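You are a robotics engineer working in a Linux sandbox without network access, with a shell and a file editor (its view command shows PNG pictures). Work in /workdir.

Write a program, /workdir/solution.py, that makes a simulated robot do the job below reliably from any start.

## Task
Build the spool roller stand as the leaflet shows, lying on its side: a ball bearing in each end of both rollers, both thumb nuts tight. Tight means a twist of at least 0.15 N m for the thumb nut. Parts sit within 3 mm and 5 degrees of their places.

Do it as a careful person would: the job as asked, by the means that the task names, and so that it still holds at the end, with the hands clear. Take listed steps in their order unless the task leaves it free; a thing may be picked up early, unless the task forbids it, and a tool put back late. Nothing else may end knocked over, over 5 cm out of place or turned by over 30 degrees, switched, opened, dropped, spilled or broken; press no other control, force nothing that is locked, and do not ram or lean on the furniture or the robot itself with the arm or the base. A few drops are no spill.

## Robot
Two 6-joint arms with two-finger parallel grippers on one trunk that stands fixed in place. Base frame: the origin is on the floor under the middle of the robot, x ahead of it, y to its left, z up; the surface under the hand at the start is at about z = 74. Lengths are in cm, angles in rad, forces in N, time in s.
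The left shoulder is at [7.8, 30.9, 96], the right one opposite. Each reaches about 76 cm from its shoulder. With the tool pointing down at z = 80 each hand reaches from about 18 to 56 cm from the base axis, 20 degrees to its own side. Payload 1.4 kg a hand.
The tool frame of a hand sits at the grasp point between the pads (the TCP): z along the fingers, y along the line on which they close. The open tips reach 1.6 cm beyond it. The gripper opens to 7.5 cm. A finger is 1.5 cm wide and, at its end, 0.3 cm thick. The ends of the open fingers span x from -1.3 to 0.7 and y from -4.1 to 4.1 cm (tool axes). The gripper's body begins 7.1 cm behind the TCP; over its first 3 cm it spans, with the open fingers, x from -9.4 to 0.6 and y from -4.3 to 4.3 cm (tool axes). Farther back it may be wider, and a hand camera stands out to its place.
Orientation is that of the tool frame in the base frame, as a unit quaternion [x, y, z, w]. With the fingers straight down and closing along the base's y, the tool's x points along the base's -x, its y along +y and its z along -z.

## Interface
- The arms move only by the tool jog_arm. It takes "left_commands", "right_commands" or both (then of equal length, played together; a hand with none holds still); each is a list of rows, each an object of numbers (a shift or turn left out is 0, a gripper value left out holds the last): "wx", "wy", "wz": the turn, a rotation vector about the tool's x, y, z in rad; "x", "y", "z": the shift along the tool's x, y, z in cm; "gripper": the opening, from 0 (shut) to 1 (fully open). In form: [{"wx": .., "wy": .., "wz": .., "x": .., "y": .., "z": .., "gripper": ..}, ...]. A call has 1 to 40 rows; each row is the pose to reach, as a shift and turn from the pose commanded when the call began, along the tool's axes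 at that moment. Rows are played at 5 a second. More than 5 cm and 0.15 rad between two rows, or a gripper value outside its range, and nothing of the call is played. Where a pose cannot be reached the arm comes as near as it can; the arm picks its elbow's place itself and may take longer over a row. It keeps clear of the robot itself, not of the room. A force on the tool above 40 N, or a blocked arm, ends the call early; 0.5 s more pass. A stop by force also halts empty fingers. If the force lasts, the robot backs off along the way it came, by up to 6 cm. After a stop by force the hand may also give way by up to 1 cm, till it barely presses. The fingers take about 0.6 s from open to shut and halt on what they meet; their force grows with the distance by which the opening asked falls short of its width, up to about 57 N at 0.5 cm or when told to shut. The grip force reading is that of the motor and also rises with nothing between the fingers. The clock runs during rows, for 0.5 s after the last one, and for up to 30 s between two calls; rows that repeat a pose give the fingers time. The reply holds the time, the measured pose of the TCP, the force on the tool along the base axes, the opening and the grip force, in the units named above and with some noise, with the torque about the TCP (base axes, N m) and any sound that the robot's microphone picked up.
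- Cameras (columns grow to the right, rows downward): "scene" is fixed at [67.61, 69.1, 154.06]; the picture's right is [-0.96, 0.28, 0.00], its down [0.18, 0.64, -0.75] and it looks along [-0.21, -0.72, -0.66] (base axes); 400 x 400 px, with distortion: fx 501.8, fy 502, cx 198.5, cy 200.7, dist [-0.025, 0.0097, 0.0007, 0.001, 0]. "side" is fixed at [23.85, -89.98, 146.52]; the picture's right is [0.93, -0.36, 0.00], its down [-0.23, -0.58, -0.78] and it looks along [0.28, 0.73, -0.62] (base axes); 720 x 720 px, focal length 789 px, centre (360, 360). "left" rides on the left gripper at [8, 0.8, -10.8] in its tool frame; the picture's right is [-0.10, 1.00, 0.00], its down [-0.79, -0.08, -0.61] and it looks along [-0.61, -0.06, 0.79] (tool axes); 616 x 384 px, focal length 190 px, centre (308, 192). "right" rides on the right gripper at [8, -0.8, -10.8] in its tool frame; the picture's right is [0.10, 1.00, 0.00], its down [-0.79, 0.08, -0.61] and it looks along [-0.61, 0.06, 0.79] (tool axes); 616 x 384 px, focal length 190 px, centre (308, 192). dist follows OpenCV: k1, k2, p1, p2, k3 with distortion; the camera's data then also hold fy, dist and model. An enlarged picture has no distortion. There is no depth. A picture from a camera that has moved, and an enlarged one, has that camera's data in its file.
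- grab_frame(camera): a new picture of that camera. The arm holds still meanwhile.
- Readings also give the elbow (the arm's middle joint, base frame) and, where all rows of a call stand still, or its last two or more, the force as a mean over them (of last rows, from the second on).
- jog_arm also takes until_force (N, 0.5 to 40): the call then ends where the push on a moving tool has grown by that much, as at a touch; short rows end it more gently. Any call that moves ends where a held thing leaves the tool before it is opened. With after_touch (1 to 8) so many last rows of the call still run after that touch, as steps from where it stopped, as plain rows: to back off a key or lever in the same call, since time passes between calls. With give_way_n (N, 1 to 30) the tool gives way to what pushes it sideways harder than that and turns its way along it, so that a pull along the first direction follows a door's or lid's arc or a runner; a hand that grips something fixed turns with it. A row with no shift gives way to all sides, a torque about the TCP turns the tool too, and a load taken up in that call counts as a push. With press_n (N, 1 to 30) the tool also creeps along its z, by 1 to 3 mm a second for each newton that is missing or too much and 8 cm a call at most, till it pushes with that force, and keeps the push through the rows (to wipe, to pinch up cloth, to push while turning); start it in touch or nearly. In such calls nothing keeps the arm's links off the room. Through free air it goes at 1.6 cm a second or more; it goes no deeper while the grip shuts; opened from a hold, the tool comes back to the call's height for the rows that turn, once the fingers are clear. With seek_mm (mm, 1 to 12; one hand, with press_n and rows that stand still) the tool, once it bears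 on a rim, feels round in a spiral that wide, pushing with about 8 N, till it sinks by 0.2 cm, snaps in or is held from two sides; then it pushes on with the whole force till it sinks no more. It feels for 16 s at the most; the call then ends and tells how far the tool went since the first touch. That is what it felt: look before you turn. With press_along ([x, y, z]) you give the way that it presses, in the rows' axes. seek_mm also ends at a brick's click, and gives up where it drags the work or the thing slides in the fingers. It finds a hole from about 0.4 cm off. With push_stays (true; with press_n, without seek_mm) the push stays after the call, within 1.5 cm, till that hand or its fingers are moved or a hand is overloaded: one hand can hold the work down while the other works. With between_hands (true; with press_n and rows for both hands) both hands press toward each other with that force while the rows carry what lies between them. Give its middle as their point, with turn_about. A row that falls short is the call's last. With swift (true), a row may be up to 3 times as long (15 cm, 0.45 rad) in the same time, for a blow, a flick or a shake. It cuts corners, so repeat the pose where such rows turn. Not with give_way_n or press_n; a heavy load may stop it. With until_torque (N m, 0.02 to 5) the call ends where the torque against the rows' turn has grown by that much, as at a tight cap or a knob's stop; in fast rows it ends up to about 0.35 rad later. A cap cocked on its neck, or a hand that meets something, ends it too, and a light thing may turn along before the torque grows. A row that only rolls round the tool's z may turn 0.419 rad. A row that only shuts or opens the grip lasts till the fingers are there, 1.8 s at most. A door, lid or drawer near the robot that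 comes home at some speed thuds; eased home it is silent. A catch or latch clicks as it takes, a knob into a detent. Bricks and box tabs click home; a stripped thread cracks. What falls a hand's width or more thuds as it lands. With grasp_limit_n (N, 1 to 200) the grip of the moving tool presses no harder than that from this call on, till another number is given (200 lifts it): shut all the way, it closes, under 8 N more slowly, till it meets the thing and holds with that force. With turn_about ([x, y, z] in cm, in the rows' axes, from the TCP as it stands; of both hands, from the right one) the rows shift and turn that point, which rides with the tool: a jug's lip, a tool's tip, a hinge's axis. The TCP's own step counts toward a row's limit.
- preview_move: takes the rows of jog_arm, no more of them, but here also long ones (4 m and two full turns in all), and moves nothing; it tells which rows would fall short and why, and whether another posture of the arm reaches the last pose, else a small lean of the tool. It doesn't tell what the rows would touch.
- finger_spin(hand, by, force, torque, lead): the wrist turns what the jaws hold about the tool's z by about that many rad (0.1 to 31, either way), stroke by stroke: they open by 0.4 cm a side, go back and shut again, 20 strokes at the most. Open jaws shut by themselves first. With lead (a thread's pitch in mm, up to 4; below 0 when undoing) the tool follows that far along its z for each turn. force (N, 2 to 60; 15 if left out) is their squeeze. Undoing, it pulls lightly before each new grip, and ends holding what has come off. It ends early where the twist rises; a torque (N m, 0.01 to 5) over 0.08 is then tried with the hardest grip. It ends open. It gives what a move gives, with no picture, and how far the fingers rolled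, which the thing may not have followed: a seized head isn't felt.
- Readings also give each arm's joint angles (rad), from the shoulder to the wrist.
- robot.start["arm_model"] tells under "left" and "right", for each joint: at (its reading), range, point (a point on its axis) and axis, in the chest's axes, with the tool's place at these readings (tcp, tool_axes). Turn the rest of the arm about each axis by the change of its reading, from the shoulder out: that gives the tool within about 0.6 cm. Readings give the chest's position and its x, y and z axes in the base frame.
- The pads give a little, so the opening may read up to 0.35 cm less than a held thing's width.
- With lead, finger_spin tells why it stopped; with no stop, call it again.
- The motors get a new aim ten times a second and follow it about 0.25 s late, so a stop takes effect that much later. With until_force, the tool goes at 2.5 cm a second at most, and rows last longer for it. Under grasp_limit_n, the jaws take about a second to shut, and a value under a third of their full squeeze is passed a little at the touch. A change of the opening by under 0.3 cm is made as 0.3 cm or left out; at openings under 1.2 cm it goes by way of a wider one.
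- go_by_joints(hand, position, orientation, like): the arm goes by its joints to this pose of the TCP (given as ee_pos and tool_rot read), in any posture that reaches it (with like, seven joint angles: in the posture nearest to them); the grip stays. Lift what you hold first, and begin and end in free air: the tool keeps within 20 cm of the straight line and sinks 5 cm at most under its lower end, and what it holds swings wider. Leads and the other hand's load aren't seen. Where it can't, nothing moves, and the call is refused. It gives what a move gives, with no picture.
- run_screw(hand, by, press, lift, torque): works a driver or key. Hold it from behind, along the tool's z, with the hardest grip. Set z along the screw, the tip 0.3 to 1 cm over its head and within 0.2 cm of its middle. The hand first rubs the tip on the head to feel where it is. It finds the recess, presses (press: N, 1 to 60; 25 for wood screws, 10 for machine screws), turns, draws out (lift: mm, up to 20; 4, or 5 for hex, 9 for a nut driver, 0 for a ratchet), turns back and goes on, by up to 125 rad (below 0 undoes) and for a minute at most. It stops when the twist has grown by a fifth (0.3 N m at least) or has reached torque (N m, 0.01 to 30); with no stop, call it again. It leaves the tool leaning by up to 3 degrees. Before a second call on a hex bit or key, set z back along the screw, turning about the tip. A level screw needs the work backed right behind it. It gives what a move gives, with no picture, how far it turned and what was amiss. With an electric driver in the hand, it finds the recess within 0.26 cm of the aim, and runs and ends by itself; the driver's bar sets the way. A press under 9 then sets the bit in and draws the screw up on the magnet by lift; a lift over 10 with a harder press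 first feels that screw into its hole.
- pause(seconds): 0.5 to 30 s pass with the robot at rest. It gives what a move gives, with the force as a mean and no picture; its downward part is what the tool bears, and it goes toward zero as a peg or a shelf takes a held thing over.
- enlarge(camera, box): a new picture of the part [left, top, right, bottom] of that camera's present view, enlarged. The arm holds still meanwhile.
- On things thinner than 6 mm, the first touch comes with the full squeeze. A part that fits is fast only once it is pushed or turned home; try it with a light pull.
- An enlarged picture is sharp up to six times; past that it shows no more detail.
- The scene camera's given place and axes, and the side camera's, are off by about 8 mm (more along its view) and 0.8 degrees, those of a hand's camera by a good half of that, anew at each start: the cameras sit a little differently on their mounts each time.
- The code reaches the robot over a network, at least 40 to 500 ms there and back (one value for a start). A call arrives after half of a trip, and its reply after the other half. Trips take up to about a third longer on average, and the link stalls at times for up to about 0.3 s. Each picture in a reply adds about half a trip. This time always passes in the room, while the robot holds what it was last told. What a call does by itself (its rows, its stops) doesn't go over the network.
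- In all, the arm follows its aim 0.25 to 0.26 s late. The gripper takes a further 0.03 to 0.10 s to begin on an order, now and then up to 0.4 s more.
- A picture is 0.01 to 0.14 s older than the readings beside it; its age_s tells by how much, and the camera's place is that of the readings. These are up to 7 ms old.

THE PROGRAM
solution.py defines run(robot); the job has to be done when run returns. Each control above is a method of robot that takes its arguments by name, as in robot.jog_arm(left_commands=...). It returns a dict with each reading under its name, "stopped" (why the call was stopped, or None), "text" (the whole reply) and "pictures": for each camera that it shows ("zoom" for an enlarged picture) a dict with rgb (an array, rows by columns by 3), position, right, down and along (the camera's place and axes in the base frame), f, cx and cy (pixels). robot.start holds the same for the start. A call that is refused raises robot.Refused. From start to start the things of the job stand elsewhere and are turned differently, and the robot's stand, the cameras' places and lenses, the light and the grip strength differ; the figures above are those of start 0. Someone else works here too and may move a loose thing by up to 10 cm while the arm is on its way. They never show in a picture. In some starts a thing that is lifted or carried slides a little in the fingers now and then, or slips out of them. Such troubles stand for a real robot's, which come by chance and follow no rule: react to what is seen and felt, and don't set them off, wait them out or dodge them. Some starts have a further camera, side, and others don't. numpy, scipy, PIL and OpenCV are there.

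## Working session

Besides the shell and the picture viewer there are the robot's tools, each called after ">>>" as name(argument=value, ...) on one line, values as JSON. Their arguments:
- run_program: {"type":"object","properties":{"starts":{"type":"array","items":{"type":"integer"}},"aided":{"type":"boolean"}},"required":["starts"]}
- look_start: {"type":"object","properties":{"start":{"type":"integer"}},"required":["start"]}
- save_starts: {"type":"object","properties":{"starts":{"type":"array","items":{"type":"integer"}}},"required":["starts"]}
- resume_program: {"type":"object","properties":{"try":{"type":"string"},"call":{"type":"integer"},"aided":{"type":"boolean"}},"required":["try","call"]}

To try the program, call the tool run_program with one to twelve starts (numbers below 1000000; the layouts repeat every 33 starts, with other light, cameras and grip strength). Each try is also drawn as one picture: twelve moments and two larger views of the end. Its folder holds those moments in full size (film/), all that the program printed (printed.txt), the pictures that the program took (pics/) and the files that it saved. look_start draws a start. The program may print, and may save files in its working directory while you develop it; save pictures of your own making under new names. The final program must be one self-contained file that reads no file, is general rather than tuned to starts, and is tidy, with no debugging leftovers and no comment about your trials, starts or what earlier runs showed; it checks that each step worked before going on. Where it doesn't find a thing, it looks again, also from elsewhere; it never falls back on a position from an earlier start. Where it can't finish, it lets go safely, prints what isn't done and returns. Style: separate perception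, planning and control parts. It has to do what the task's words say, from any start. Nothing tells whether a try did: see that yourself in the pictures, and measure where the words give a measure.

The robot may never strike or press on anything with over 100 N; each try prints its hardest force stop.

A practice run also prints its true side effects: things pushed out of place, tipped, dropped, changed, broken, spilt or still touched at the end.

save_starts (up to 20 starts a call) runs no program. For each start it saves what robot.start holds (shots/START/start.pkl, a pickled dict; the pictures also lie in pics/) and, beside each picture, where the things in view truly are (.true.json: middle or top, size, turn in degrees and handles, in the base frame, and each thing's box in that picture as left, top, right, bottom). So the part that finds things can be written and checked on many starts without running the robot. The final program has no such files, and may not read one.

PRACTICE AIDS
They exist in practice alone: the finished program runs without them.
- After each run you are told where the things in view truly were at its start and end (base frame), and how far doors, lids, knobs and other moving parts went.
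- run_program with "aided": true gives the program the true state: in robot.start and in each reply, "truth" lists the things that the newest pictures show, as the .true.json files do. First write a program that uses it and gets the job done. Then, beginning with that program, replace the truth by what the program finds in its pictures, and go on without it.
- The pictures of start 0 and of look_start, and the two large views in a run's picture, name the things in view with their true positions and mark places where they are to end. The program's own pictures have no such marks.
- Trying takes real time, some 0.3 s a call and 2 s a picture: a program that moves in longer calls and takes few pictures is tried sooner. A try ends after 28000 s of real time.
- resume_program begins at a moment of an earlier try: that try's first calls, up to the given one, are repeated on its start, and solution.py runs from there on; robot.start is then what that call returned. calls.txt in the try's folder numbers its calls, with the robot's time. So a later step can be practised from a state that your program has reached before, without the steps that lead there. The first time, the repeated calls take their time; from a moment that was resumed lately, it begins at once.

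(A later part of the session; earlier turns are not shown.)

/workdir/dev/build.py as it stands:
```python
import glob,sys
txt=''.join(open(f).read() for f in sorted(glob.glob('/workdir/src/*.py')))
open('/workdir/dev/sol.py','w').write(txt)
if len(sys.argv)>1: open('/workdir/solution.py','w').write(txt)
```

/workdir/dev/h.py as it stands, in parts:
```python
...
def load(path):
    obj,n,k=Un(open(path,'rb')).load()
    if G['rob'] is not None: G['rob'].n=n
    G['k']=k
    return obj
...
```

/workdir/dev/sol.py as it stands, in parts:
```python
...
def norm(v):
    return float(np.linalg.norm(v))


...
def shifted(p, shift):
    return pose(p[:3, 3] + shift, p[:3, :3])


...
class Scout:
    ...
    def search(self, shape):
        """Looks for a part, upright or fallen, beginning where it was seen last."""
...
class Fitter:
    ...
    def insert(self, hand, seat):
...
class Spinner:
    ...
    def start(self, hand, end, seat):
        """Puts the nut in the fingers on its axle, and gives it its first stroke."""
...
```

```bash
cd /workdir && cat src/l_job.py; cat solution.py; cat dev/h.py; cat dev/t_plan.py
```

```text
# ======================================================================================
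# The job: the steps of the leaflet
# ======================================================================================

class Job:
    TRIES = 7

    def __init__(self, robot):
        self.cell = Cell(robot)
        self.belief = self.cell.belief
        self.scout = Scout(self.cell)
        self.fitter = Fitter(self.cell, self.scout)
        self.spinner = Spinner(self.cell, self.fitter)
        self.mishaps = (Trouble, robot.Refused, np.linalg.LinAlgError)

    def steps(self):
        yield "finding the parts", self.scout.survey
        yield "setting out the axle plate", self.set_out
        for seat in SEATS:
            yield f"fitting a {seat.shape.name}", functools.partial(self.fitter.fit, seat)
        for end in ENDS:
            yield "fastening a thumb nut", functools.partial(self.spinner.fasten, end)

    def set_out(self):
        self.scout.restock()
        self.fitter.settle_stand()

    def attempt(self, step):
        """Does a step; after a mishap it takes stock and tries again."""
        for count in range(self.TRIES):
            try:
                if count:
                    self.recover(regrasp=count % 3 == 0)
                return step()
            except self.mishaps:
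                if count == self.TRIES - 1:
                    raise

    def recover(self, regrasp):
        self.with_both_hands(self.cell.withdraw, self.cell.park)
        if not self.scout.surveyed:
            return
        if self.belief.stand:
            self.fitter.inspect()
            self.scout.find_stand()
        self.set_out()
        for hand, load in self.belief.loads.items():
            if regrasp and load and load.shape is not BRACE:
                self.fitter.put_aside(hand)

    def with_both_hands(self, *moves):
        """Makes each move with each hand, as far as it goes."""
        for move, hand in itertools.product(moves, HANDS):
            with contextlib.suppress(*self.mishaps):
                move(hand)

    def clear_hands(self):
        """Puts down whatever the hands still hold, and takes them away from the work."""
        self.with_both_hands(self.cell.withdraw, self.fitter.put_aside, self.cell.park)

    def build(self):
        steps = list(self.steps())
        for index, (_, step) in enumerate(steps):
            try:
                self.attempt(step)
            except self.mishaps as mishap:
                print(f"Stopped because {mishap}. Not done: {', '.join(name for name, _ in steps[index:])}.")
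                break
        self.clear_hands()


def run(robot):
    Job(robot).build()
import sys; sys.path.insert(0,'/workdir/dev')
import h as H, sol as S, numpy as np, re, pickle
def run(robot):
  with H.logged():
    rob=H.wrap_robot(robot); job=S.Job(rob); c=job.cell; b=job.belief
    rng=np.random.default_rng(int(robot.start['left_ee_pos'][0]*100)); out=[]
    for hand in S.HANDS:
      sd=S.SIDES[hand]
      c.park(S.OTHER[hand]); arm=c.arms[hand]
      c.travel(hand,S.pose((38,sd*15,95),S.tool_rotation(-sd*20*S.DEG,20*S.DEG)))
      n=0
      while n<220:
        y=sd*rng.uniform(-25,58); z=74+rng.choice([0.5,0.5,2,5,8,12,16,20]); co=rng.uniform(-150,150); ti=rng.choice([-30,0,0,10,20,30,40,55])
        xs=np.arange(38,14,-.6); T=np.array([S.pinch((x,y,z),co*S.DEG,ti*S.DEG,0,0).tool for x in xs])
        J,room=b.joints_for(hand,T); ok=room>0.04
        if ok.sum()<12: continue
        i=ok.argmax(); j=i+(np.argmin(ok[i:]) if not ok[i:].all() else len(ok)-i)
        if j-i<8: continue
        rows=[arm.row(t,np.nan) for t in T[i:j]]
        try: t=robot.preview_move(**{hand+'_commands':rows})['text']
        except robot.Refused as e: t='REFUSED '+str(e)
        out.append((hand,y,z,co,ti,xs[i:j],T[i:j],J[i:j],t)); n+=1
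    pickle.dump(out,open('prev.pkl','wb'))
"""dev harness: overlays, logging, checkpoints, repl"""
import sys,os,time,pickle,traceback,glob,io,contextlib
import numpy as np, cv2
import sol as S
np.set_printoptions(precision=2,suppress=True,linewidth=200)
class Rob:
    def __init__(s,r): s.r=r; s.start=r.start; s.n=0; s.t=0; s.truth={}; s.last=None; s.note(r.start)
    def note(s,rep):
        s.t=rep.get('t',s.t); s.last=rep
        if rep.get('truth'):
            s.tr=rep['truth']
            for t in s.tr:
                old=s.truth.setdefault(t['name'],[]); c=np.array(t['centre'])
                if t['foot_top_z'][0]<75.7 and not any(S.norm(c-o)<1.2 for o in old):
                    old.append(c)
                    if s.n: print(f"   NEW [{s.n}] {t['name']} {t['centre']} y{t['yaw']:.0f} t{t['tilt']}")
    def __getattr__(s,k):
        f=getattr(s.r,k)
        if k=='Refused' or not callable(f): return f
        def g(**kw):
            s.n+=1; rep=f(**kw); s.note(rep)
            odd=[l for l in rep['text'].split('\n') if l.strip() and not l.startswith(('stops so far','stopped in','left_','right_','chest','t:','left joints allow','right joints allow','truth'))]
            if k not in('enlarge','grab_frame') and (odd or G.get('text')): print(f'   [{s.n}] {k}:',' | '.join(odd) if not G.get('text') else rep['text'].replace('\n',' | '))
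            if rep.get('stopped'): print(f'   [{s.n}] {k} STOPPED:',rep['stopped'])
            return rep
        return g
G=dict(rob=None,k=0,save=True)
def base(pic):
    return np.clip(pic.rgb*165,0,255).astype(np.uint8)[...,::-1].copy()
def draw(im,pic,shape,where,blockers=(),col=None):
    m=S.measure_edges(shape,where,pic,0.05,blockers)
    if m is None: return im
    px=S.outline_in(pic,shape,where,blockers).pixels
    for o,f,p in zip(m[0],m[1],px):
        c=col or ((0,255,0) if f and abs(o)<max(1,.4*m[-1][0]) else (255,0,255))
        cv2.circle(im,tuple(int(v) for v in np.round(p)),1,c,-1)
    return im
def pack(P): return dict(rgb=np.clip(P.rgb*150+.5,0,255).astype(np.uint8),pose=P.pose,f=P.f,centre=P.centre,blockers=P.blockers)
def unpack(d):
    p=d['pose']; P=S.Picture(dict(rgb=d['rgb'],position=p[:3,3],right=p[:3,0],down=p[:3,1],along=p[:3,2],f=d['f'],cx=d['centre'][0]+.5,cy=d['centre'][1]+.5),np.ones(3)/150)
    P.blockers=d['blockers']; return P
def loadfit(path):
    shape,pics,guess,doubt,blockers,F=Un(open(path,'rb')).load()
    return shape,[unpack(d) for d in pics],guess,doubt,blockers,F
_find=S.find_shape
def find(shape,pics,guess,doubt,blockers=(),*a,**k):
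    F=_find(shape,pics,guess,doubt,blockers,*a,**k)
    rob=G['rob']; G['k']+=1
    d=S.difference(guess,F.pose)
    if G.get('verbose',True): print(f"   fit {G['k']:3d} [{rob.n}] {shape.name[:10]:10s} {F.matched.sum():3d}/{len(F.matched):3d} at {F.pose[:3,3]} d {d[:3]} {d[3:]/S.DEG} sd {np.sqrt(np.diag(doubt))[:3]}")
    if G.get('dump') and (G['dump']=='all' or not F.good(shape.evidence)):
        os.makedirs('f',exist_ok=True)
        with open(f"f/{G['k']:03d}.pkl",'wb') as f: Pk(f).dump((shape,[pack(P) for P in pics],guess,doubt,blockers,F))
    if G['save'] is True or (G['save']=='bad' and not F.good(0.7)):
        os.makedirs('f',exist_ok=True)
        for j,P in enumerate(pics):
            if P.f<200 and not G.get('wide'): continue
            cv2.imwrite(f"f/{G['k']:03d}{'_%d'%j if j else ''}_{shape.name.split()[0]}.jpg",draw(base(P),P,shape,F.pose,blockers))
    return F
S.find_shape=find
def wrap_robot(robot):
    G['rob']=Rob(robot); return G['rob']
class Pk(pickle.Pickler):
    def persistent_id(s,o):
        if isinstance(o,Rob): return 'rob'
        for k in ('PLATE','SIDE_PLATE','AXLE_PLATE','BEARING','ROLLER','BRACE','NUT'):
            if o is getattr(S,k): return k
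class Un(pickle.Unpickler):
    def find_class(s,m,n):
        if n=='Refused': return G['rob'].Refused if G['rob'] else ZeroDivisionError
        return super().find_class(m,n)
    def persistent_load(s,k): return G['rob'] if k=='rob' else getattr(S,k)
def save(obj,name):
    with open(f'ck_{name}.pkl','wb') as f: Pk(f).dump((obj,G['rob'].n,G['k']))
    print(f"== checkpoint {name} call {G['rob'].n} t={G['rob'].t} cpu={time.process_time():.0f}")
def load(path):
    obj,n,k=Un(open(path,'rb')).load()
    if G['rob'] is not None: G['rob'].n=n
    G['k']=k
    return obj
def report(b,truth=None,votes={}):
    for t in b.things:
        e=''
        if truth:
            c=[u for u in truth if t.shape.name in u['name']]
            if c:
                u=min(c,key=lambda u:np.hypot(*(np.array(u['centre'][:2])-t.place[:2]))); e=f"err {t.place[:2]-u['centre'][:2]} {S.wrap(S.heading(t.pose)/S.DEG-u['yaw'],180) if t.shape.symmetry else 0:.1f}"
        print(t.shape.name.ljust(12),t.place,'%.0f'%(S.heading(t.pose)/S.DEG),votes.get(t),e)
    for h in S.HANDS: print(h,(b.errors[h][:3]*1000).round(0).tolist(),b.errors[h][3:,:3].round(2).tolist(),(b.errors[h][3:,3:]*1000).round(0).tolist())
def repl(env,limit=900):
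    t0=time.time()
    while time.time()-t0<limit:
        fs=sorted(glob.glob('/workdir/cmd/*.py'))
        if not fs: os.system('sleep 0.3'); continue
        code=open(fs[0]).read(); os.remove(fs[0]); out=io.StringIO()
        if code.strip()=='quit': return
        with contextlib.redirect_stdout(out):
            try: exec(code,env)
            except BaseException: print(traceback.format_exc())
        open(fs[0][:-3]+'.tmp','w').write(out.getvalue()); os.rename(fs[0][:-3]+'.tmp',fs[0][:-3]+'.out'); t0=time.time()
def tr(names,tag=''):
    out=[]
    for t in G['rob'].tr:
        if any(n in t['name'] for n in names): out.append(f"{t['name'].split()[-1] if 'plate' not in t['name'] else t['name']} {t['centre']} y{t['yaw']:.0f} t{t['tilt']} z{t['foot_top_z']}")
    print('   TRUTH',tag,' | '.join(out))
def shot(name,cam='side',pts=None,r=9):
    """enlarged outside view"""
    rob=G['rob']; pics=rob.start['pictures'] if cam in rob.start.get('pictures',{}) else None
    os.makedirs('f',exist_ok=True); G['k']+=1
    d=G.setdefault('cam_'+cam,None) or rob.grab_frame(camera=cam)['pictures'][cam]; G['cam_'+cam]=d
    P=S.Picture(d,np.ones(3)); c=P.project(np.array(pts,float)); h=max(r*P.f/S.norm(P.pose[:3,3]-pts),P.size[0]/12)
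    c=np.clip(c,h,P.size-h)
    im=rob.enlarge(camera=cam,box=[float(v) for v in np.r_[c-h,c+h]])['pictures']['zoom']['rgb']
    cv2.imwrite(f"f/{G['k']:03d}_{name}.jpg",im[...,::-1])
@contextlib.contextmanager
def logged():
    with open('log.txt','w',buffering=1) as f, contextlib.redirect_stdout(f):
        try: yield
        except Exception: print(traceback.format_exc())
    print(open('log.txt').read()[-100:])
MM=np.array([10,10,10,57.3,57.3,57.3])
def patch(cls,name,after=None,before=None):
    f=getattr(cls,name)
    def g(self,*a,**k):
        if before: before(self,*a,**k)
        r=f(self,*a,**k)
        if after: after(self,r,*a,**k)
        return r
    setattr(cls,name,g)
def rd(cell,h): r=cell.arms[h].reply; return f"F{r[h+'_force']} w{r[h+'_width']}"
def instrument():
    F,C,N=S.Fitter,S.Cell,S.Spinner; n=lambda:f"[{G['rob'].n}]"
    patch(F,'pick',before=lambda s,h,t,hold:print(f"  pick {n()} {t.shape.name} {h} at {t.place} tilt {S.tilt_of(t.pose@hold.tool)/S.DEG:.0f} course {S.course_of(t.pose@hold.tool)/S.DEG:.0f} cost {hold.cost:.1f}"))
    patch(C,'reach_for',after=lambda s,r,h,t,hold,rise:print('   pick miss',S.difference(t.pose@hold.tool,s.tool(h))*MM,rd(s,h)))
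    patch(F,'pick',after=lambda s,r,h,t,hold:print('   in hand',S.difference(S.inv(hold.tool),s.belief.loads[h].pose)*MM,rd(s.cell,h)))
    patch(F,'measure',after=lambda s,r,h,seat,*a:print('   offset',n(),s.offset(h,seat)*MM))
    patch(S.Plunge,'to',after=lambda s,r,b,step:print(f'   lowered {b:.2f} at {s.cell.tool(s.hand)[2,3]-s.zero[2,3]:.2f}',(s.cell.tool(s.hand)[:2,3]-s.zero[:2,3])*10,rd(s.cell,s.hand)))
    patch(F,'aimed_anew',after=lambda s,r,h,seat:print('   REAIM',(r.pose-seat.pose)[:3,3]*10))
    def arr(s,r,path,*a,**k):
        lag=s.lead+path[-1]-s.joints
        if not r or np.abs(s.lag-s.USUAL_LAG).max()>.022: print('   LAG',n(),s.hand,r,k,(lag*1000).round(),(s.lag*1000).round())
    patch(S.Arm,'arrive',after=arr)
    patch(F,'set_down',before=lambda s,h,goal,*a:print('  set down',[(g[:2,3],round(S.heading(g)/S.DEG)) for g in goal[:1]]))
    patch(S.Eye,'part_on_stand',after=lambda s,r,shape,*a:print('   on stand',shape.name,None if r is None else r*MM))
    def stroke(s,r,h,end,start,centre,angle,*a):
        t=[t for t in getattr(G['rob'],'tr',[]) if 'nut' in t['name'] and t['centre'][2]>80]; t=min(t,key=lambda t:S.norm(t['centre']-s.axle(end,9)),default=None)
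        print(f"   stroke {n()} {h} {angle/S.DEG:.0f} tilt {S.tilt_of(start)/S.DEG:.0f} twist {r if r is None else round(r,2)} ({s.cell.arms[h].twist:.2f}) w{s.cell.arms[h].width:.2f} counted {s.heights[end]:.2f}",t and (t['foot_top_z'],t['yaw']),s.belief.stand.place[:2],'%.0f'%(S.heading(s.belief.stand.pose)/S.DEG))
    patch(N,'stroke',after=stroke)
    def rec(s,regrasp):
        print('  RECOVER',n(),regrasp)
        try: cv2.imwrite(f"f/{G['k']:03d}_trouble.jpg",G['rob'].grab_frame(camera='scene')['pictures']['scene']['rgb'][...,::-1])
        except Exception as e: print(e)
    patch(S.Job,'recover',before=rec)
    def tinit(s,*a): Exception.__init__(s,*a); print('  TROUBLE',n(),type(s).__name__,*a,'<',' '.join(f.name for f in traceback.extract_stack()[-2:-9:-1] if f.name!='g'))
    S.Trouble.__init__=tinit
    patch(S.Scout,'search',before=lambda s,shape:(print('  search',n(),shape.name,s.belief.last_seen[shape]),near_truth(shape.name.split()[-1])))
    patch(S.Scout,'settle',after=lambda s,r,t:s.surveyed and print('  found',t.shape.name,t.place))
    patch(C,'forget',before=lambda s,t:print('  forget',n(),t.shape.name,t.place))
    patch(S.Scout,'find_stand',after=lambda s,r:print('  stand at',n(),s.belief.stand.place,'%.0f'%(S.heading(s.belief.stand.pose)/S.DEG)))
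def near_truth(name):
    rob=G['rob']
    print('   truth:',[(t['centre'],t['tilt']) for t in getattr(rob,'tr',[]) if name in t['name']])
def drive(robot,ck=None,last=99):
    with logged():
        os.makedirs('f',exist_ok=True); rob=wrap_robot(robot); instrument()
        job,first=load(ck) if ck else (S.Job(rob),0)
        for k,(name,step) in enumerate(job.steps()):
            if not first<=k<=last: continue
            save((job,k),f'{k:02d}'); print('STEP',k,name)
            job.attempt(step)
            if k==0: report(job.belief,robot.start.get('truth'),job.scout.votes)
        job.clear_hands()
        save((job,last+1),'end'); print('DONE')
"""offline: plans the whole job on true layouts"""
import h as H, sol as S, numpy as np, pickle, lay, sys, time
N={'axle plate':S.AXLE_PLATE,'side plate':S.SIDE_PLATE,'cross brace':S.BRACE,'flanged roller':S.ROLLER,'ball bearing':S.BEARING,'thumb nut':S.NUT}
def world(st):
    b=S.Belief(pickle.load(open(f'/workdir/shots/{st}/start.pkl','rb'))); M=S.BenchMap(); P=S.Planner(b,M)
    T=lay.truth(st); x0=min(t['centre'][0] for t in T)-5
    M.inland=M.cells[...,0]-min(x0,24); M.bare=(M.inland>0)&(M.cells[...,0]<76)
    for t in T:
        w=S.pose((*t['centre'][:2],t['foot_top_z'][0]),S.rot_z(t['yaw']*S.DEG))
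        if t['name'] in N: b.add(N[t['name']],w,.1,.1)
        M.bare&=~np.all(np.abs(S.apply(S.inv(w),M.cells)[...,:2])<np.array(t['size'][:2])/2+.3,axis=-1)
    b.stand.shape=S.Stand()
    return b,M,P
def gone(b,M,t):
    b.remove(t)
    if t.place[2]<74.3: M.bare|=M.beneath(t.shape,t.pose,1.0)
if __name__=='__main__':
  for st in map(int,sys.argv[1:]) if sys.argv[1:] else range(33):
    t0=time.time(); b,M,P=world(st); stand=b.stand; out=[]
    for spot in P.work_spots():
        c,h,hold=P.transfer(stand,spot,(0,2),S.stand_holds(stand.shape))
        if h: M.bare|=M.beneath(stand.shape,stand.pose,1.0); stand.pose=spot; out.append(f'ax {c:.1f}'); break
    out.append(f'({stand.place[0]:.0f},{stand.place[1]:.0f},{S.heading(stand.pose)/S.DEG%180:.0f}) {P.spot_costs(stand.pose[None])[0]:.1f} |')
    for seat in S.SEATS:
        o=[(P.transfer(t,seat.goal(stand),seat.rises),t) for t in b.all(seat.shape)]
        if o:
            p,t=min(o,key=lambda x:x[0][0]); gone(b,M,t)
            if p[0]>2: out.append(f'{seat.shape.name[:4]} {p[0]:.1f}')
        stand.shape=stand.shape.plus(seat.shape,seat.pose)
    for end in S.ENDS:
        c,hold,sw=P.teamwork(stand.pose,end)
        if not sw: out.append('NO TEAM'); continue
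        seat=S.seated(S.NUT,end,9.3,.75); goal=seat.goal(stand); partner=stand.pose@hold.tool
        holds=[S.replace(x,cost=P.sweep(sw.hand,goal[:3,3],[S.tilt_of(x.tool)],partner)[0]) for x in S.HOLDS[S.NUT][::2]]
        plan=lambda t:P.transfer(t,goal,seat.rises,holds,[sw.hand])
        o=[(plan(t),t) for t in b.all(S.NUT)]; r=''
        if o:
            p,t=min(o,key=lambda x:x[0][0]); r=f'nut {p[0]:.1f}'+(f'@{S.tilt_of(t.pose@p[2].tool)/S.DEG:.0f}' if p[1] else '')
            if not p[1]:
                ok=[(t,s) for t in b.all(S.NUT) for s in P.free_spots(S.NUT,(t.place+stand.place)/2) if P.transfer(t,s,(0,2))[1] and plan(S.Thing(S.NUT,s))[1]]
                r='relay'+(str(ok[0][1][:2,3]) if ok else ' FAILS')
                if ok: t=ok[0][0]
            gone(b,M,t)
        out.append(f'| {sw.hand[0]} {c:.1f} h{S.tilt_of(stand.pose@hold.tool)/S.DEG:.0f} t{sw.tilt/S.DEG:.0f} s{sw.span/S.DEG:.0f} {r}')
        stand.shape=stand.shape.plus(S.NUT,seat.pose)
    print(st,*out,f'{time.time()-t0:.0f}s',flush=True)
```

```bash
cd /workdir && python3 dev/build.py x && grep -n "GRIPPER_BODY\|HAND_CAMERA\|^WRIST\|FINGERS\b" src/*.py | head -20; sed -n '/^def gripper_solids/,/^FINGERTIPS/p' src/b_shapes.py | head -60; cat > dev/t_body.py <<'E'
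import h as H, sol as S, numpy as np, pickle, re, collections
def data(st):
    D=pickle.load(open(f'/workdir/runs/034_start{st}/prev.pkl','rb')); out=[]
    for hand,y,z,co,ti,xs,T,J,t in D:
        m=re.search(r'\(row (\d+): ([^;]*)',t)
        out.append((hand,y,z,co,ti,xs,T,J,int(m[1]) if m else None,m[2] if m else '',t))
    return out
if __name__=='__main__':
    for st in (100,7):
        D=data(st); print(collections.Counter(d[9][:60] for d in D))
        for d in D[:4]: print(d[:5],d[8],len(d[5]),d[10][:400])
E
cd dev && python3 t_body.py
```

```text
src/b_shapes.py:395:GRIPPER_BODY = Block.box((-9.4, -4.6, -14), (0.7, 4.6, -6.8))
src/b_shapes.py:396:HAND_CAMERA = Block.box((0, -2.8, -14), (10.5, 2.8, -8.8))
src/b_shapes.py:397:WRIST = Block.box((-16, -4.5, -28), (0, 4.5, -13))
src/b_shapes.py:405:FINGERS = {side: [Block.hull(finger_corners(a, side) + finger_corners(b, side))
src/b_shapes.py:411:    return [solid.moved(pose((0, side * opening / 2, 0))) for side in (-1, 1) for solid in FINGERS[side]] + [GRIPPER_BODY]
src/f_plan.py:159:                       for solid in (GRIPPER_BODY, HAND_CAMERA, WRIST))
src/f_plan.py:291:        solids = [[s.moved(tool) for s in gripper_solids(opening) + [HAND_CAMERA, WRIST]]
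src/f_plan.py:368:        points = [FINGERS[1][0].skin, HAND_CAMERA.skin]
def gripper_solids(opening):
    """The fingers and their body, in the tool's axes."""
    return [solid.moved(pose((0, side * opening / 2, 0))) for side in (-1, 1) for solid in FINGERS[side]] + [GRIPPER_BODY]
Counter({"the arm would meet the robot's body": 288, '': 151, 'the arm would meet the other arm': 1})
('left', 22.70865775428497, np.float64(74.5), -64.0978812039669, np.int64(20)) 26 34 left hand would fall short: row 26, 27, 28, 29, 30, 31, 32, 33, 34 (row 26: the arm would meet the robot's body; short by 0.4 cm and 0.0 rad; no clear posture reaches the last pose from here)
('left', 44.28451526269757, np.float64(90.0), 6.782393185973092, np.int64(0)) None 40 every row is in reach
('left', -2.382201641918499, np.float64(94.0), -26.295714253973273, np.int64(10)) None 40 every row is in reach
('left', 52.56083631485393, np.float64(86.0), 44.80363913150481, np.int64(10)) None 40 every row is in reach
Counter({"the arm would meet the robot's body": 287, '': 151, 'the arm would meet the other arm': 2})
('left', -20.270841409922088, np.float64(76.0), -56.728752063445214, np.int64(10)) 1 12 left hand would fall short: row 1, 2, 3, 4, 5, 6, 7, 8, 9, 10, 11, 12 (row 1: the arm would meet the robot's body; short by 3.4 cm and 0.052 rad; no clear posture reaches the last pose from here)
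('left', 18.039604662207417, np.float64(90.0), -32.14780638049804, np.int64(20)) 30 40 left hand would fall short: row 30, 31, 32, 33, 34, 35, 36, 37, 38, 39, 40 (row 30: the arm would meet the robot's body; short by 0.4 cm and 0.0 rad; no clear posture reaches the last pose from here; it does with the tool turned by [0.14, 0.227, 0.0] rad about the base axes)
('left', 57.07615758259354, np.float64(86.0), -49.33373350942172, np.int64(0)) None 40 every row is in reach
('left', 43.40197747195003, np.float64(82.0), 69.95538075005328, np.int64(0)) 39 40 left hand would fall short: row 39, 40 (row 39: the arm would meet the robot's body; short by 0.8 cm and 0.0 rad; no clear posture reaches the last pose from here; it does with the tool turned by [-0.244, -0.105, 0.0] rad about the base axes)
```

```bash
cd /workdir && cat > dev/t_body2.py <<'E'
from t_body import *
from scipy.optimize import least_squares
rng=np.random.default_rng(0)
def rows(st):
    ok,bad=[],[]
    for hand,y,z,co,ti,xs,T,J,k,why,t in data(st):
        if 'other arm' in why: continue
        if k is None: ok+= [T[-1],T[len(T)//2]]
        else:
            bad.append(T[k-1])
            if k>1: ok.append(T[k-2])
    return np.array(ok),np.array(bad)
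def dist(p,T):
    xf,yh,zt=p[:3]; sp=p[3:].reshape(-1,4)
    c=np.einsum('nij,kj->nki',T[:,:3,:3],sp[:,:3])+T[:,None,:3,3]
    q=np.stack([c[...,0]-xf,np.abs(c[...,1])-yh,c[...,2]-zt],-1)
    d=np.linalg.norm(np.clip(q,0,None),axis=-1)+np.minimum(q.max(-1),0)-sp[:,3]
    return d.min(1)
def res(p,ok,bad): return np.r_[np.minimum(dist(p,ok),0),np.maximum(dist(p,bad),0)]
for st in (100,7):
    ok,bad=rows(st)
    for K in (2,3,4,5):
        best=None
        for tr in range(25):
            p=np.r_[14+rng.normal()*3,45+rng.normal()*5,80+rng.normal()*8,np.column_stack([rng.uniform(-9,5,K),rng.normal(size=K),rng.uniform(-25,0,K),rng.uniform(2,7,K)]).ravel()]
            r=least_squares(res,p,args=(ok,bad),loss='soft_l1',f_scale=.5,max_nfev=80)
            if best is None or r.cost<best.cost: best=r
        e=res(best.x,ok,bad); print(st,K,round(best.cost,2),best.x[:3],best.x[3:].reshape(-1,4).round(1).tolist(),np.sort(np.abs(e))[::-1][:6])
E
cd dev && time python3 t_body2.py
```

```text
100 2 80.3 [15.76 41.47 87.64] [[8.1, -0.1, -13.6, 1.4], [-3.5, -0.2, -6.3, 7.4]] [8.6  7.74 7.02 6.66 6.62 5.26]
100 3 60.72 [ 38.23  63.38 107.52] [[-0.8, -1.1, -1.3, -18.3], [7.8, -0.1, -11.4, -20.1], [-4.3, -0.0, -8.0, -15.2]] [7.89 7.56 7.22 6.14 5.76 4.29]
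100 4 58.25 [26.86 51.5  96.49] [[-8.9, 4.2, -5.5, -8.9], [-1.0, -0.7, -2.0, -6.6], [7.9, -0.1, -11.7, -8.8], [-3.8, -0.1, -8.5, -3.9]] [7.86 7.44 6.98 5.64 5.11 4.42]
100 5 48.72 [21.22 46.08 91.05] [[-4.7, 0.0, -8.8, 1.8], [-2.1, 0.4, -7.4, 0.1], [-2.1, 1.2, 3.6, -3.2], [7.8, -0.1, -11.9, -3.2], [-0.6, -1.3, -2.2, -1.3]] [7.83 7.15 6.33 5.83 5.12 4.89]
7 2 92.31 [ 34.11  58.58 105.22] [[-4.0, -0.1, -5.1, -11.3], [7.2, -0.3, -13.3, -15.9]] [8.19 8.17 8.17 7.96 6.8  6.8 ]
7 3 78.39 [26.49 51.19 96.11] [[-2.2, -0.3, -2.1, -5.6], [7.7, -0.1, -12.0, -8.1], [-4.6, 0.1, -8.3, -3.4]] [8.12 8.12 8.09 7.91 7.18 7.18]
7 4 73.96 [ 30.51  55.67 100.75] [[-0.6, 4.0, -5.1, -12.0], [-6.7, -0.1, -8.9, -8.1], [7.5, -0.2, -12.5, -12.2], [-2.2, -1.3, -2.6, -9.8]] [8.07 8.04 8.04 7.94 7.26 7.26]
7 5 72.59 [ 38.99  64.04 109.36] [[0.5, -2.4, -7.9, -20.7], [-7.0, 0.0, -10.2, -16.5], [-1.3, -3.1, -2.6, -19.8], [-1.8, 1.6, -2.2, -18.9], [7.6, -0.1, -12.6, -20.7]] [7.96 7.93 7.93 7.86 7.28 7.28]
real	1m23.114s
user	2m43.246s
sys	0m0.144s
```

```bash
cd /workdir && cat > dev/t_body3.py <<'E'
from t_body import *
def dist(p,T):
    xf,yh,zt=p[:3]; sp=p[3:].reshape(-1,4)
    c=np.einsum('nij,kj->nki',T[:,:3,:3],sp[:,:3])+T[:,None,:3,3]
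    q=np.stack([c[...,0]-xf,np.abs(c[...,1])-yh,c[...,2]-zt],-1)
    return np.linalg.norm(np.clip(q,0,None),axis=-1)+np.minimum(q.max(-1),0)-sp[:,3]
p=np.r_[21.22+4,46.08+4,91.05+4,np.ravel([[-4.7, 0.0, -8.8, -2.2], [7.8, -0.1, -11.9, -7.2], [-0.6, -1.3, -2.2, -5.3]])]
R=[]
for hand,y,z,co,ti,xs,T,J,k,why,t in data(100):
    if 'other' in why: continue
    if k is None:
        d=dist(p,T[-1:])[0]
        if d.min()<-1: R.append((d.min(),'free',hand,y,z,co,ti,xs[-1],d.argmin(),J[-1]))
    elif k>1:
        d=dist(p,T[k-1:k])[0]; R.append((d.min(),'edge',hand,y,z,co,ti,xs[k-1],d.argmin(),J[k-1]))
R.sort(key=lambda r:r[0])
for r in R[:25]+R[-25:]: print('%.1f %s %s y%.0f z%.1f c%.0f t%d x%.1f s%d'%r[:9],r[9])
E
cd dev && python3 t_body3.py
```

```text
-3.3 edge left y-13 z74.5 c12 t55 x29.6 s1 [1.32 1.06 1.26 0.76 2.53 1.51]
-3.2 edge left y41 z82.0 c14 t0 x15.8 s2 [-0.72 -0.15  2.57  0.72  1.57 -0.46]
-2.9 edge right y-15 z76.0 c-1 t0 x16.4 s2 [0.8  0.17 2.58 0.39 1.57 0.82]
-2.9 edge right y3 z74.5 c-19 t55 x29.6 s1 [1.25 0.8  1.81 0.54 2.53 1.58]
-2.4 edge left y-6 z82.0 c-9 t30 x18.8 s2 [1.35 0.42 1.91 0.6  2.06 1.15]
-2.4 edge right y11 z74.5 c149 t-30 x28.4 s0 [ 1.33  1.2   1.01  1.1   2.07 -1.22]
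-2.4 edge right y-24 z74.5 c-44 t55 x26.6 s1 [0.9  0.4  2.67 0.22 2.52 1.74]
-2.2 edge left y37 z74.5 c14 t-30 x15.2 s2 [-0.45  0.61  2.34  0.71  1.67 -0.18]
-2.0 edge right y7 z74.5 c-12 t0 x17.6 s2 [1.16 0.74 1.72 0.68 1.57 1.38]
-1.9 free right y-39 z74.5 c8 t55 x30.8 s1 [-0.68  0.48  3.01 -1.12  0.92 -0.56]
-1.8 edge left y-20 z76.0 c1 t55 x31.4 s1 [1.31 1.12 1.09 0.58 2.49 1.15]
-1.6 edge right y15 z79.0 c102 t30 x21.2 s0 [ 1.19  0.68  1.66  0.36  1.29 -0.53]
-1.6 edge right y-4 z74.5 c19 t-30 x15.8 s2 [0.95 0.89 1.69 1.   1.28 0.54]
-1.5 edge left y42 z74.5 c-19 t0 x18.2 s2 [-0.57  0.19  2.67  0.29  1.57 -0.9 ]
-1.5 edge left y43 z76.0 c53 t0 x17.0 s2 [-0.89  0.18  2.57  0.39  1.57  0.04]
-1.5 edge left y9 z79.0 c-115 t30 x21.2 s0 [ 0.77  0.11  2.48  0.37  1.08 -1.2 ]
-1.4 edge left y9 z76.0 c-144 t-30 x29.0 s0 [ 1.16  0.62  2.12  0.52  2.08 -1.33]
-1.4 edge left y13 z79.0 c13 t0 x17.6 s2 [0.79 0.1  2.48 0.56 1.57 1.02]
-1.3 edge right y8 z82.0 c143 t-30 x29.0 s0 [ 1.3   1.01  1.08  1.26  2.06 -1.15]
-1.3 edge right y-3 z79.0 c103 t10 x22.4 s0 [ 1.05  0.36  2.11  0.54  1.45 -0.74]
-1.3 edge left y44 z79.0 c143 t0 x25.4 s0 [-0.8   0.11  2.48  0.56  1.57  1.69]
-1.2 edge left y34 z79.0 c128 t10 x23.6 s0 [-0.26 -0.1   2.66  0.66  1.73  1.98]
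-1.2 edge left y24 z74.5 c105 t-30 x24.2 s0 [-0.38  0.38  2.82  0.01  1.05  1.44]
-1.1 edge right y-36 z82.0 c-97 t-30 x23.0 s0 [-0.88  0.29  2.34  0.88  1.2   0.75]
-1.1 edge right y-13 z79.0 c100 t10 x22.4 s0 [ 0.84  0.11  2.45  0.48  1.43 -0.9 ]
0.9 edge right y-7 z74.5 c141 t20 x24.8 s0 [ 0.81  0.44  2.23  0.5   1.22 -1.65]
1.1 edge left y20 z76.0 c-130 t10 x26.0 s0 [ 0.53  0.18  2.53  0.46  1.4  -1.74]
1.1 edge right y-13 z79.0 c43 t0 x20.6 s0 [0.85 0.25 2.3  0.59 1.57 0.11]
1.2 edge right y7 z74.5 c130 t40 x22.4 s0 [ 0.95  0.66  1.95  0.32  0.9  -1.24]
1.3 edge right y-50 z74.5 c-129 t30 x18.2 s0 [-0.81  0.24  2.59  0.24  2.09  1.42]
1.3 edge left y14 z74.5 c48 t-30 x18.8 s2 [0.28 0.51 2.5  0.38 1.1  1.06]
1.6 edge right y-46 z86.0 c46 t0 x16.4 s2 [-0.76 -0.26  2.47  0.93  1.57 -1.56]
1.7 edge left y-3 z76.0 c55 t-30 x19.4 s0 [0.84 0.57 2.23 0.22 1.06 1.82]
3.5 edge right y-32 z82.0 c3 t10 x23.6 s0 [-0.08 -0.21  2.6   0.58  1.55 -0.13]
4.0 edge right y-22 z90.0 c46 t0 x16.4 s2 [ 0.71 -0.35  2.36  1.12  1.57 -0.09]
4.0 edge right y-30 z90.0 c118 t0 x20.0 s2 [ 0.34 -0.58  2.49  1.23  1.57 -1.72]
4.1 edge left y24 z90.0 c-53 t30 x17.0 s2 [ 0.19 -0.96  2.61  1.09  1.23 -0.67]
4.1 edge left y12 z90.0 c-65 t30 x17.0 s2 [ 0.97 -0.6   2.53  0.69  1.49 -0.15]
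4.2 edge left y36 z90.0 c-64 t10 x16.4 s2 [-0.43 -0.61  2.48  1.27  1.4  -1.54]
4.2 edge left y23 z90.0 c87 t10 x17.6 s2 [ 0.49 -0.53  2.44  1.3   1.73  2.01]
4.2 edge right y-25 z90.0 c-29 t10 x16.4 s2 [ 0.35 -0.64  2.49  1.18  1.7   0.86]
4.2 edge right y-32 z90.0 c91 t20 x17.6 s2 [-0.3  -0.56  2.46  1.36  1.24 -1.92]
4.2 edge right y-33 z90.0 c-112 t20 x17.6 s2 [-0.1  -0.56  2.46  1.35  1.9   1.88]
4.2 edge right y-36 z90.0 c-21 t20 x23.6 s2 [-0.33 -0.51  2.45  0.85  1.59  0.04]
5.0 edge right y-30 z86.0 c10 t20 x25.4 s0 [-0.04 -0.42  2.57  0.65  1.5  -0.2 ]
5.1 edge right y-34 z90.0 c4 t40 x26.6 s2 [-0.32 -0.78  2.66  0.59  1.33 -0.3 ]
5.6 edge right y-25 z90.0 c-0 t30 x26.6 s2 [ 0.32 -0.57  2.52  0.69  1.73  0.29]
7.4 edge left y36 z94.0 c55 t55 x20.6 s2 [ 0.44 -0.88  2.58  1.21  2.51  1.29]
7.5 edge right y-33 z94.0 c130 t-30 x24.2 s2 [ 0.58 -0.64  2.53  1.18  2.09 -1.71]
7.9 edge left y17 z94.0 c-44 t40 x23.0 s2 [ 0.59 -0.77  2.5   0.71  1.46 -0.14]
```

```bash
cd /workdir && cat > dev/t_body4.py <<'E'
from t_body import *
from scipy.optimize import least_squares
rng=np.random.default_rng(0)
def rows(st):
    ok,bad=[],[]; sh={}
    for hand,y,z,co,ti,xs,T,J,k,why,t in data(st):
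        if 'other arm' in why: continue
        if k is None: ok+= [T[-1],T[len(T)//2]]
        else:
            bad.append(T[k-1])
            if k>1: ok.append(T[k-2])
    return np.array(ok),np.array(bad)
def dist(p,T):
    xf,yh,zt=p[:3]; sp=np.insert(p[3:12].reshape(-1,3),1,0,axis=1)
    c=np.einsum('nij,kj->nki',T[:,:3,:3],sp[:,:3])+T[:,None,:3,3]
    q=np.stack([c[...,0]-xf,np.abs(c[...,1])-yh,c[...,2]-zt],-1)
    d=np.linalg.norm(np.clip(q,0,None),axis=-1)+np.minimum(q.max(-1),0)-sp[:,3]
    w=T[:,:3,:3]@np.array([p[12],0,p[13]])+T[:,:3,3]; w[:,1]=np.abs(w[:,1])
    e=np.linalg.norm(w-[p[14],30.9,p[15]],axis=1)-p[16]
    return np.minimum(d.min(1),e)
def res(p,ok,bad): return np.r_[np.minimum(dist(p,ok),0),2*np.maximum(dist(p,bad),0),1e-2*(p[0]-15)]
A=[rows(st) for st in (100,7)]
for ok,bad in A+[tuple(map(np.vstack,zip(*A)))]:
    best=None
    for tr in range(12):
        p=np.r_[15,42,86,-4.5,-8,7,8,-12,3,-1,-2,4,-4.5,-14,7.8,96,14]+rng.normal(size=17)
        r=least_squares(res,p,args=(ok,bad),loss='soft_l1',f_scale=.5,max_nfev=120)
        if best is None or r.cost<best.cost: best=r
    p=best.x; print(round(best.cost,2),p.round(1).tolist(),'\n ok',np.sort(dist(p,ok))[:12],'\n bad',np.sort(dist(p,bad))[::-1][:12])
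E
cd dev && time python3 t_body4.py; python3 - <<'E'
import pickle,numpy as np
for st in (0,1,7,20):
    s=pickle.load(open(f'/workdir/shots/{st}/start.pkl','rb')); print(s['chest position'],s['arm_model']['left']['point'][0],s['arm_model']['right']['point'][0])
E
```

```text
56.09 [20.6, 46.2, 89.1, -4.2, -7.2, 2.7, 7.7, -11.1, -2.0, -0.5, -0.5, -0.9, -2.0, -18.2, 14.7, 106.9, 7.0] 
 ok [-4.71 -3.26 -2.78 -2.73 -2.67 -2.65 -2.29 -2.28 -2.22 -2.21 -2.16 -2.11] 
 bad [4.07 3.8  3.47 2.11 1.29 1.06 0.9  0.83 0.7  0.67 0.63 0.62]
55.13 [18.7, 44.4, 87.6, -4.5, -8.1, 4.7, 7.9, -11.5, -0.1, -1.8, -2.0, 2.4, 1.1, -13.2, 13.2, 103.5, 7.3] 
 ok [-2.81 -2.81 -2.65 -2.42 -2.35 -2.32 -2.32 -2.32 -2.2  -2.12 -2.07 -1.9 ] 
 bad [3.46 2.73 2.66 2.47 2.45 1.8  0.81 0.75 0.72 0.64 0.62 0.56]
115.94 [21.3, 46.8, 89.9, -4.3, -7.3, 2.1, 7.9, -11.2, -2.6, -0.6, -0.6, -1.5, 0.6, -14.6, 13.6, 105.4, 7.4] 
 ok [-5.72 -4.22 -3.93 -3.12 -3.12 -2.85 -2.78 -2.72 -2.62 -2.56 -2.52 -2.45] 
 bad [3.99 3.61 3.08 2.7  2.69 2.67 2.51 2.47 1.94 1.8  1.66 1.34]
[-0.0, 0.0, 96.01] [6.0, 30.0, -4.09] [6.0, -30.0, -4.09]
[-0.0, 0.02, 95.99] [6.0, 30.0, -4.09] [6.0, -30.0, -4.09]
[-0.0, -0.01, 96.0] [6.0, 30.0, -4.09] [6.0, -30.0, -4.09]
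[0.01, -0.01, 96.0] [6.0, 30.0, -4.09] [6.0, -30.0, -4.09]
real	0m18.875s
user	0m35.:00s
sys	0m0.128s
```

```bash
cd /workdir && cat > dev/t_body5.py <<'E'
from t_body import *
SP=np.array([[-4.4,0,-7.6],[7.9,0,-11.4],[-.6,0,-.6]]); R=np.array([4.6,0,1.5])
def gap(T):
    c=np.einsum('nij,kj->nki',T[:,:3,:3],SP)+T[:,None,:3,3]
    q=np.stack([c[...,0]-18.7,np.abs(c[...,1])-45,c[...,2]-88],-1)
    return (np.linalg.norm(np.clip(q,0,None),axis=-1)+np.minimum(q.max(-1),0)-R).min(1)
for st in (100,7):
  g=[]
  for hand,y,z,co,ti,xs,T,J,k,why,t in data(st):
    if k is None or 'other' in why: continue
    low=S.shifted(T[k-1],-S.UP*(z-74.5)); a,b=gap(np.array([T[k-1],low]))
    if z<77 and k>1: g.append(a)
    if min(a,b)>0.3: print(st,'%s y%.0f z%.1f c%.0f t%d x%.1f'%(hand,y,z,co,ti,xs[k-1]),'%.1f %.1f'%(a,b),J[k-1])
  print(np.percentile(g,[0,5,25,50,75,95,100]))
E
cd dev && python3 t_body5.py
```

```text
100 left y7 z74.5 c-119 t0 x26.0 0.6 0.6 [ 0.98  0.52  2.13  0.49  1.57 -1.09]
100 left y20 z76.0 c-130 t10 x26.0 0.8 0.8 [ 0.53  0.18  2.53  0.46  1.4  -1.74]
100 left y47 z79.0 c-60 t-30 x20.0 0.6 0.6 [-0.28  0.26  2.56  0.46  2.08 -1.28]
100 left y9 z74.5 c69 t-30 x20.6 0.3 0.3 [0.45 0.45 2.63 0.02 1.05 1.66]
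100 right y7 z74.5 c130 t40 x22.4 0.5 0.5 [ 0.95  0.66  1.95  0.32  0.9  -1.24]
100 right y15 z76.0 c113 t20 x24.2 0.4 0.4 [ 1.15  0.88  1.38  0.64  1.32 -0.79]
100 right y-46 z76.0 c-38 t40 x30.2 0.3 0.3 [-0.54  0.16  2.82 -0.54  1.65  0.09]
100 right y-7 z74.5 c141 t20 x24.8 0.6 0.6 [ 0.81  0.44  2.23  0.5   1.22 -1.65]
100 right y-21 z76.0 c118 t20 x24.2 0.3 0.3 [ 0.38  0.13  2.59  0.46  1.22 -1.69]
100 right y-50 z76.0 c-44 t30 x28.4 0.3 0.3 [-0.71  0.21  2.6  -0.19  1.6   0.05]
100 right y-17 z74.5 c129 t10 x25.4 0.3 0.3 [ 0.63  0.26  2.52  0.37  1.4  -1.62]
100 right y-23 z76.0 c113 t20 x24.2 0.4 0.4 [ 0.29  0.1   2.62  0.45  1.22 -1.69]
100 right y-22 z76.0 c120 t10 x25.4 0.7 0.7 [ 0.44  0.13  2.6   0.43  1.4  -1.66]
[-3.64 -2.39 -0.98 -0.5  -0.18  0.37  0.85]
7 left y30 z76.0 c121 t0 x26.0 0.4 0.4 [-0.23  0.07  2.71  0.37  1.57  1.88]
7 left y41 z76.0 c-45 t10 x21.8 0.5 0.5 [-0.56  0.08  2.65  0.37  1.4  -1.33]
7 left y1 z74.5 c-126 t30 x23.6 0.6 0.6 [ 0.88  0.5   2.17  0.33  1.06 -1.29]
7 left y26 z76.0 c48 t30 x27.8 0.4 0.4 [0.39 0.09 2.69 0.17 2.06 1.18]
7 left y32 z74.5 c-60 t-30 x20.0 0.5 0.5 [ 0.41  0.55  2.44  0.58  1.87 -0.57]
7 left y-15 z74.5 c-74 t0 x22.4 0.3 0.3 [ 1.23  1.33  0.56  1.25  1.57 -0.06]
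7 left y48 z82.0 c-4 t-30 x16.4 1.1 1.1 [-0.63  0.44  2.13  0.99  1.9  -0.63]
7 left y2 z74.5 c-142 t0 x27.2 0.4 0.4 [ 1.05  0.62  1.96  0.57  1.57 -1.44]
7 left y48 z82.0 c-38 t-30 x17.6 0.4 0.4 [-0.43  0.25  2.38  0.76  2.03 -1.03]
7 left y44 z74.5 c41 t20 x27.8 0.3 0.3 [-0.57  0.24  2.58 -0.03  1.62  0.15]
7 right y-5 z76.0 c123 t10 x25.4 0.5 0.5 [ 0.95  0.45  2.14  0.49  1.41 -1.2 ]
7 right y-13 z74.5 c128 t20 x24.8 0.8 0.8 [ 0.66  0.32  2.42  0.4   1.22 -1.57]
7 right y-41 z74.5 c47 t0 x20.6 0.4 0.4 [-0.44  0.18  2.67  0.29  1.57 -1.25]
7 right y-22 z76.0 c132 t10 x26.0 0.8 0.8 [ 0.43  0.15  2.57  0.47  1.4  -1.87]
7 right y4 z76.0 c143 t0 x27.2 0.3 0.3 [ 1.12  0.73  1.67  0.74  1.57 -1.38]
7 right y-42 z76.0 c65 t0 x21.8 0.4 0.4 [-0.45  0.12  2.65  0.38  1.57 -1.58]
[-4.17 -2.5  -0.87 -0.5   0.    0.47  0.8 ]
```

```bash
cd /workdir && sed -n '/^class Block/,/^class [A-Z]/p' src/b_shapes.py | head -70; sed -n 385,411p src/b_shapes.py; cat dev/ed.py
```

```text
class Block:
    """A convex solid: the planes of its faces, and points spread over its skin."""
    normals: np.ndarray
    offsets: np.ndarray
    skin: np.ndarray

    @staticmethod
    def box(low, high):
        grid = np.array(list(itertools.product(*(spaced(a, b) for a, b in zip(low, high)))))
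        skin = grid[np.any(np.isclose(grid, low) | np.isclose(grid, high), axis=1)]
        return Block(np.vstack([np.eye(3), -np.eye(3)]), np.r_[high, -np.asarray(low, float)], skin)

    @staticmethod
    def column(radius, bottom, top, centre=(0, 0), sides=16):
        normals = radial(np.arange(sides) * 2 * np.pi / sides)
        offsets = normals[:, :2] @ centre + radius * np.cos(np.pi / sides)
        skin = np.vstack([circle(radius, z, centre, int(6 + 8 * radius))[0] for z in spaced(bottom, top)])
        return Block(np.vstack([normals, UP, -UP]), np.r_[offsets, top, -bottom], skin)

    @staticmethod
    def hull(corners):
        planes = np.unique(ConvexHull(corners).equations.round(6), axis=0)
        return Block(planes[:, :3], -planes[:, 3], np.array(corners, float))

    def grown(self, margin):
        return Block(self.normals, self.offsets + margin, self.skin)

    def moved(self, where):
        normals = self.normals @ where[:3, :3].T
        return Block(normals, self.offsets + normals @ where[:3, 3], apply(where, self.skin))

    def distance(self, points):
        """A lower bound of each point's distance, below zero inside."""
        return (points @ self.normals.T - self.offsets).max(-1)

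    def blocks(self, eye, points):
        """Whether the solid lies between the eye and each point."""
        room = self.offsets - 0.015 - self.normals @ eye
        rate = (points - eye) @ self.normals.T
        share = room / np.where(np.abs(rate) < 1e-9, 1e-9, rate)
        enter = np.where(rate < 0, share, 0).max(-1)
        leave = np.where(rate >= 0, share, 1).min(-1)
        return enter < leave


def spaced(low, high, spacing=0.7):
    return np.linspace(low, high, 1 + int(np.ceil((high - low) / spacing)))


def radial(angles):
    return np.stack([np.cos(angles), np.sin(angles), np.zeros_like(angles)], -1)


def circle(radius, height, centre=(0, 0), count=48):
    """A level circle as its points and their outward directions."""
    outward = radial((np.arange(count) + 0.5) * 2 * np.pi / count)
    return outward * radius + [centre[0], centre[1], height], outward


def rectangle(half_x, half_y, height, corner=0.1, spacing=0.25):
    """The straight sides of a level rectangle as their points and outward directions."""
    points, outward = [], []
    for axis, sign in itertools.product((0, 1), (-1, 1)):
        half = (half_x, half_y)
        reach = half[1 - axis] - corner
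        side = np.full((max(3, int(2 * reach / spacing)), 3), float(height))
        side[:, axis], side[:, 1 - axis] = sign * half[axis], np.linspace(-reach, reach, len(side))
        points.append(side)
        outward.append(np.tile(sign * np.eye(3)[axis], (len(side), 1)))
    return np.vstack(points), np.vstack(outward)
                continue
            mirror = np.array([1, side, 1])
            points = (np.linspace(first, last, count) + [0, self.opening / 2, 0]) * mirror
            pieces.append(Edges.of(points, unit(points[-1] - points[0]), way_out * mirror, "bright",
                                   3 if way_out[2] else 1))
        return Edges.join(pieces)


FINGERTIPS = np.array([0.0, 0.0, 1.2])
FINGER_SECTIONS = ((1.6, -0.7, 0.6, 0.3), (-1.5, -3.2, 0.7, 0.8), (-4.7, -8.5, 0.7, 2.2), (-7.1, -9.5, 0.7, 2.8))
GRIPPER_BODY = Block.box((-9.4, -4.6, -14), (0.7, 4.6, -6.8))
HAND_CAMERA = Block.box((0, -2.8, -14), (10.5, 2.8, -8.8))
WRIST = Block.box((-16, -4.5, -28), (0, 4.5, -13))


def finger_corners(section, side):
    z, back, front, thickness = section
    return [(x, side * y, z) for x in (back, front) for y in (0, thickness)]


FINGERS = {side: [Block.hull(finger_corners(a, side) + finger_corners(b, side))
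                  for a, b in itertools.pairwise(FINGER_SECTIONS)] for side in (-1, 1)}


def gripper_solids(opening):
    """The fingers and their body, in the tool's axes."""
    return [solid.moved(pose((0, side * opening / 2, 0))) for side in (-1, 1) for solid in FINGERS[side]] + [GRIPPER_BODY]
def sub(path,a,b,n=1):
    path=path if '/' in path else [f for f in __import__('glob').glob('/workdir/src/*.py') if f.split('/')[-1].startswith(path)][0]
    s=open(path).read(); assert s.count(a)>=1,(path,a); open(path,'w').write(s.replace(a,b) if n==0 else s.replace(a,b,n))
def between(path,a,b,new):
    """replaces from the start of a up to (not including) b; b None = to the end"""
    path=path if '/' in path else [f for f in __import__('glob').glob('/workdir/src/*.py') if f.split('/')[-1].startswith(path)][0]
    s=open(path).read(); i=s.index(a); j=len(s) if b is None else s.index(b,i+1); open(path,'w').write(s[:i]+new+s[j:])
```

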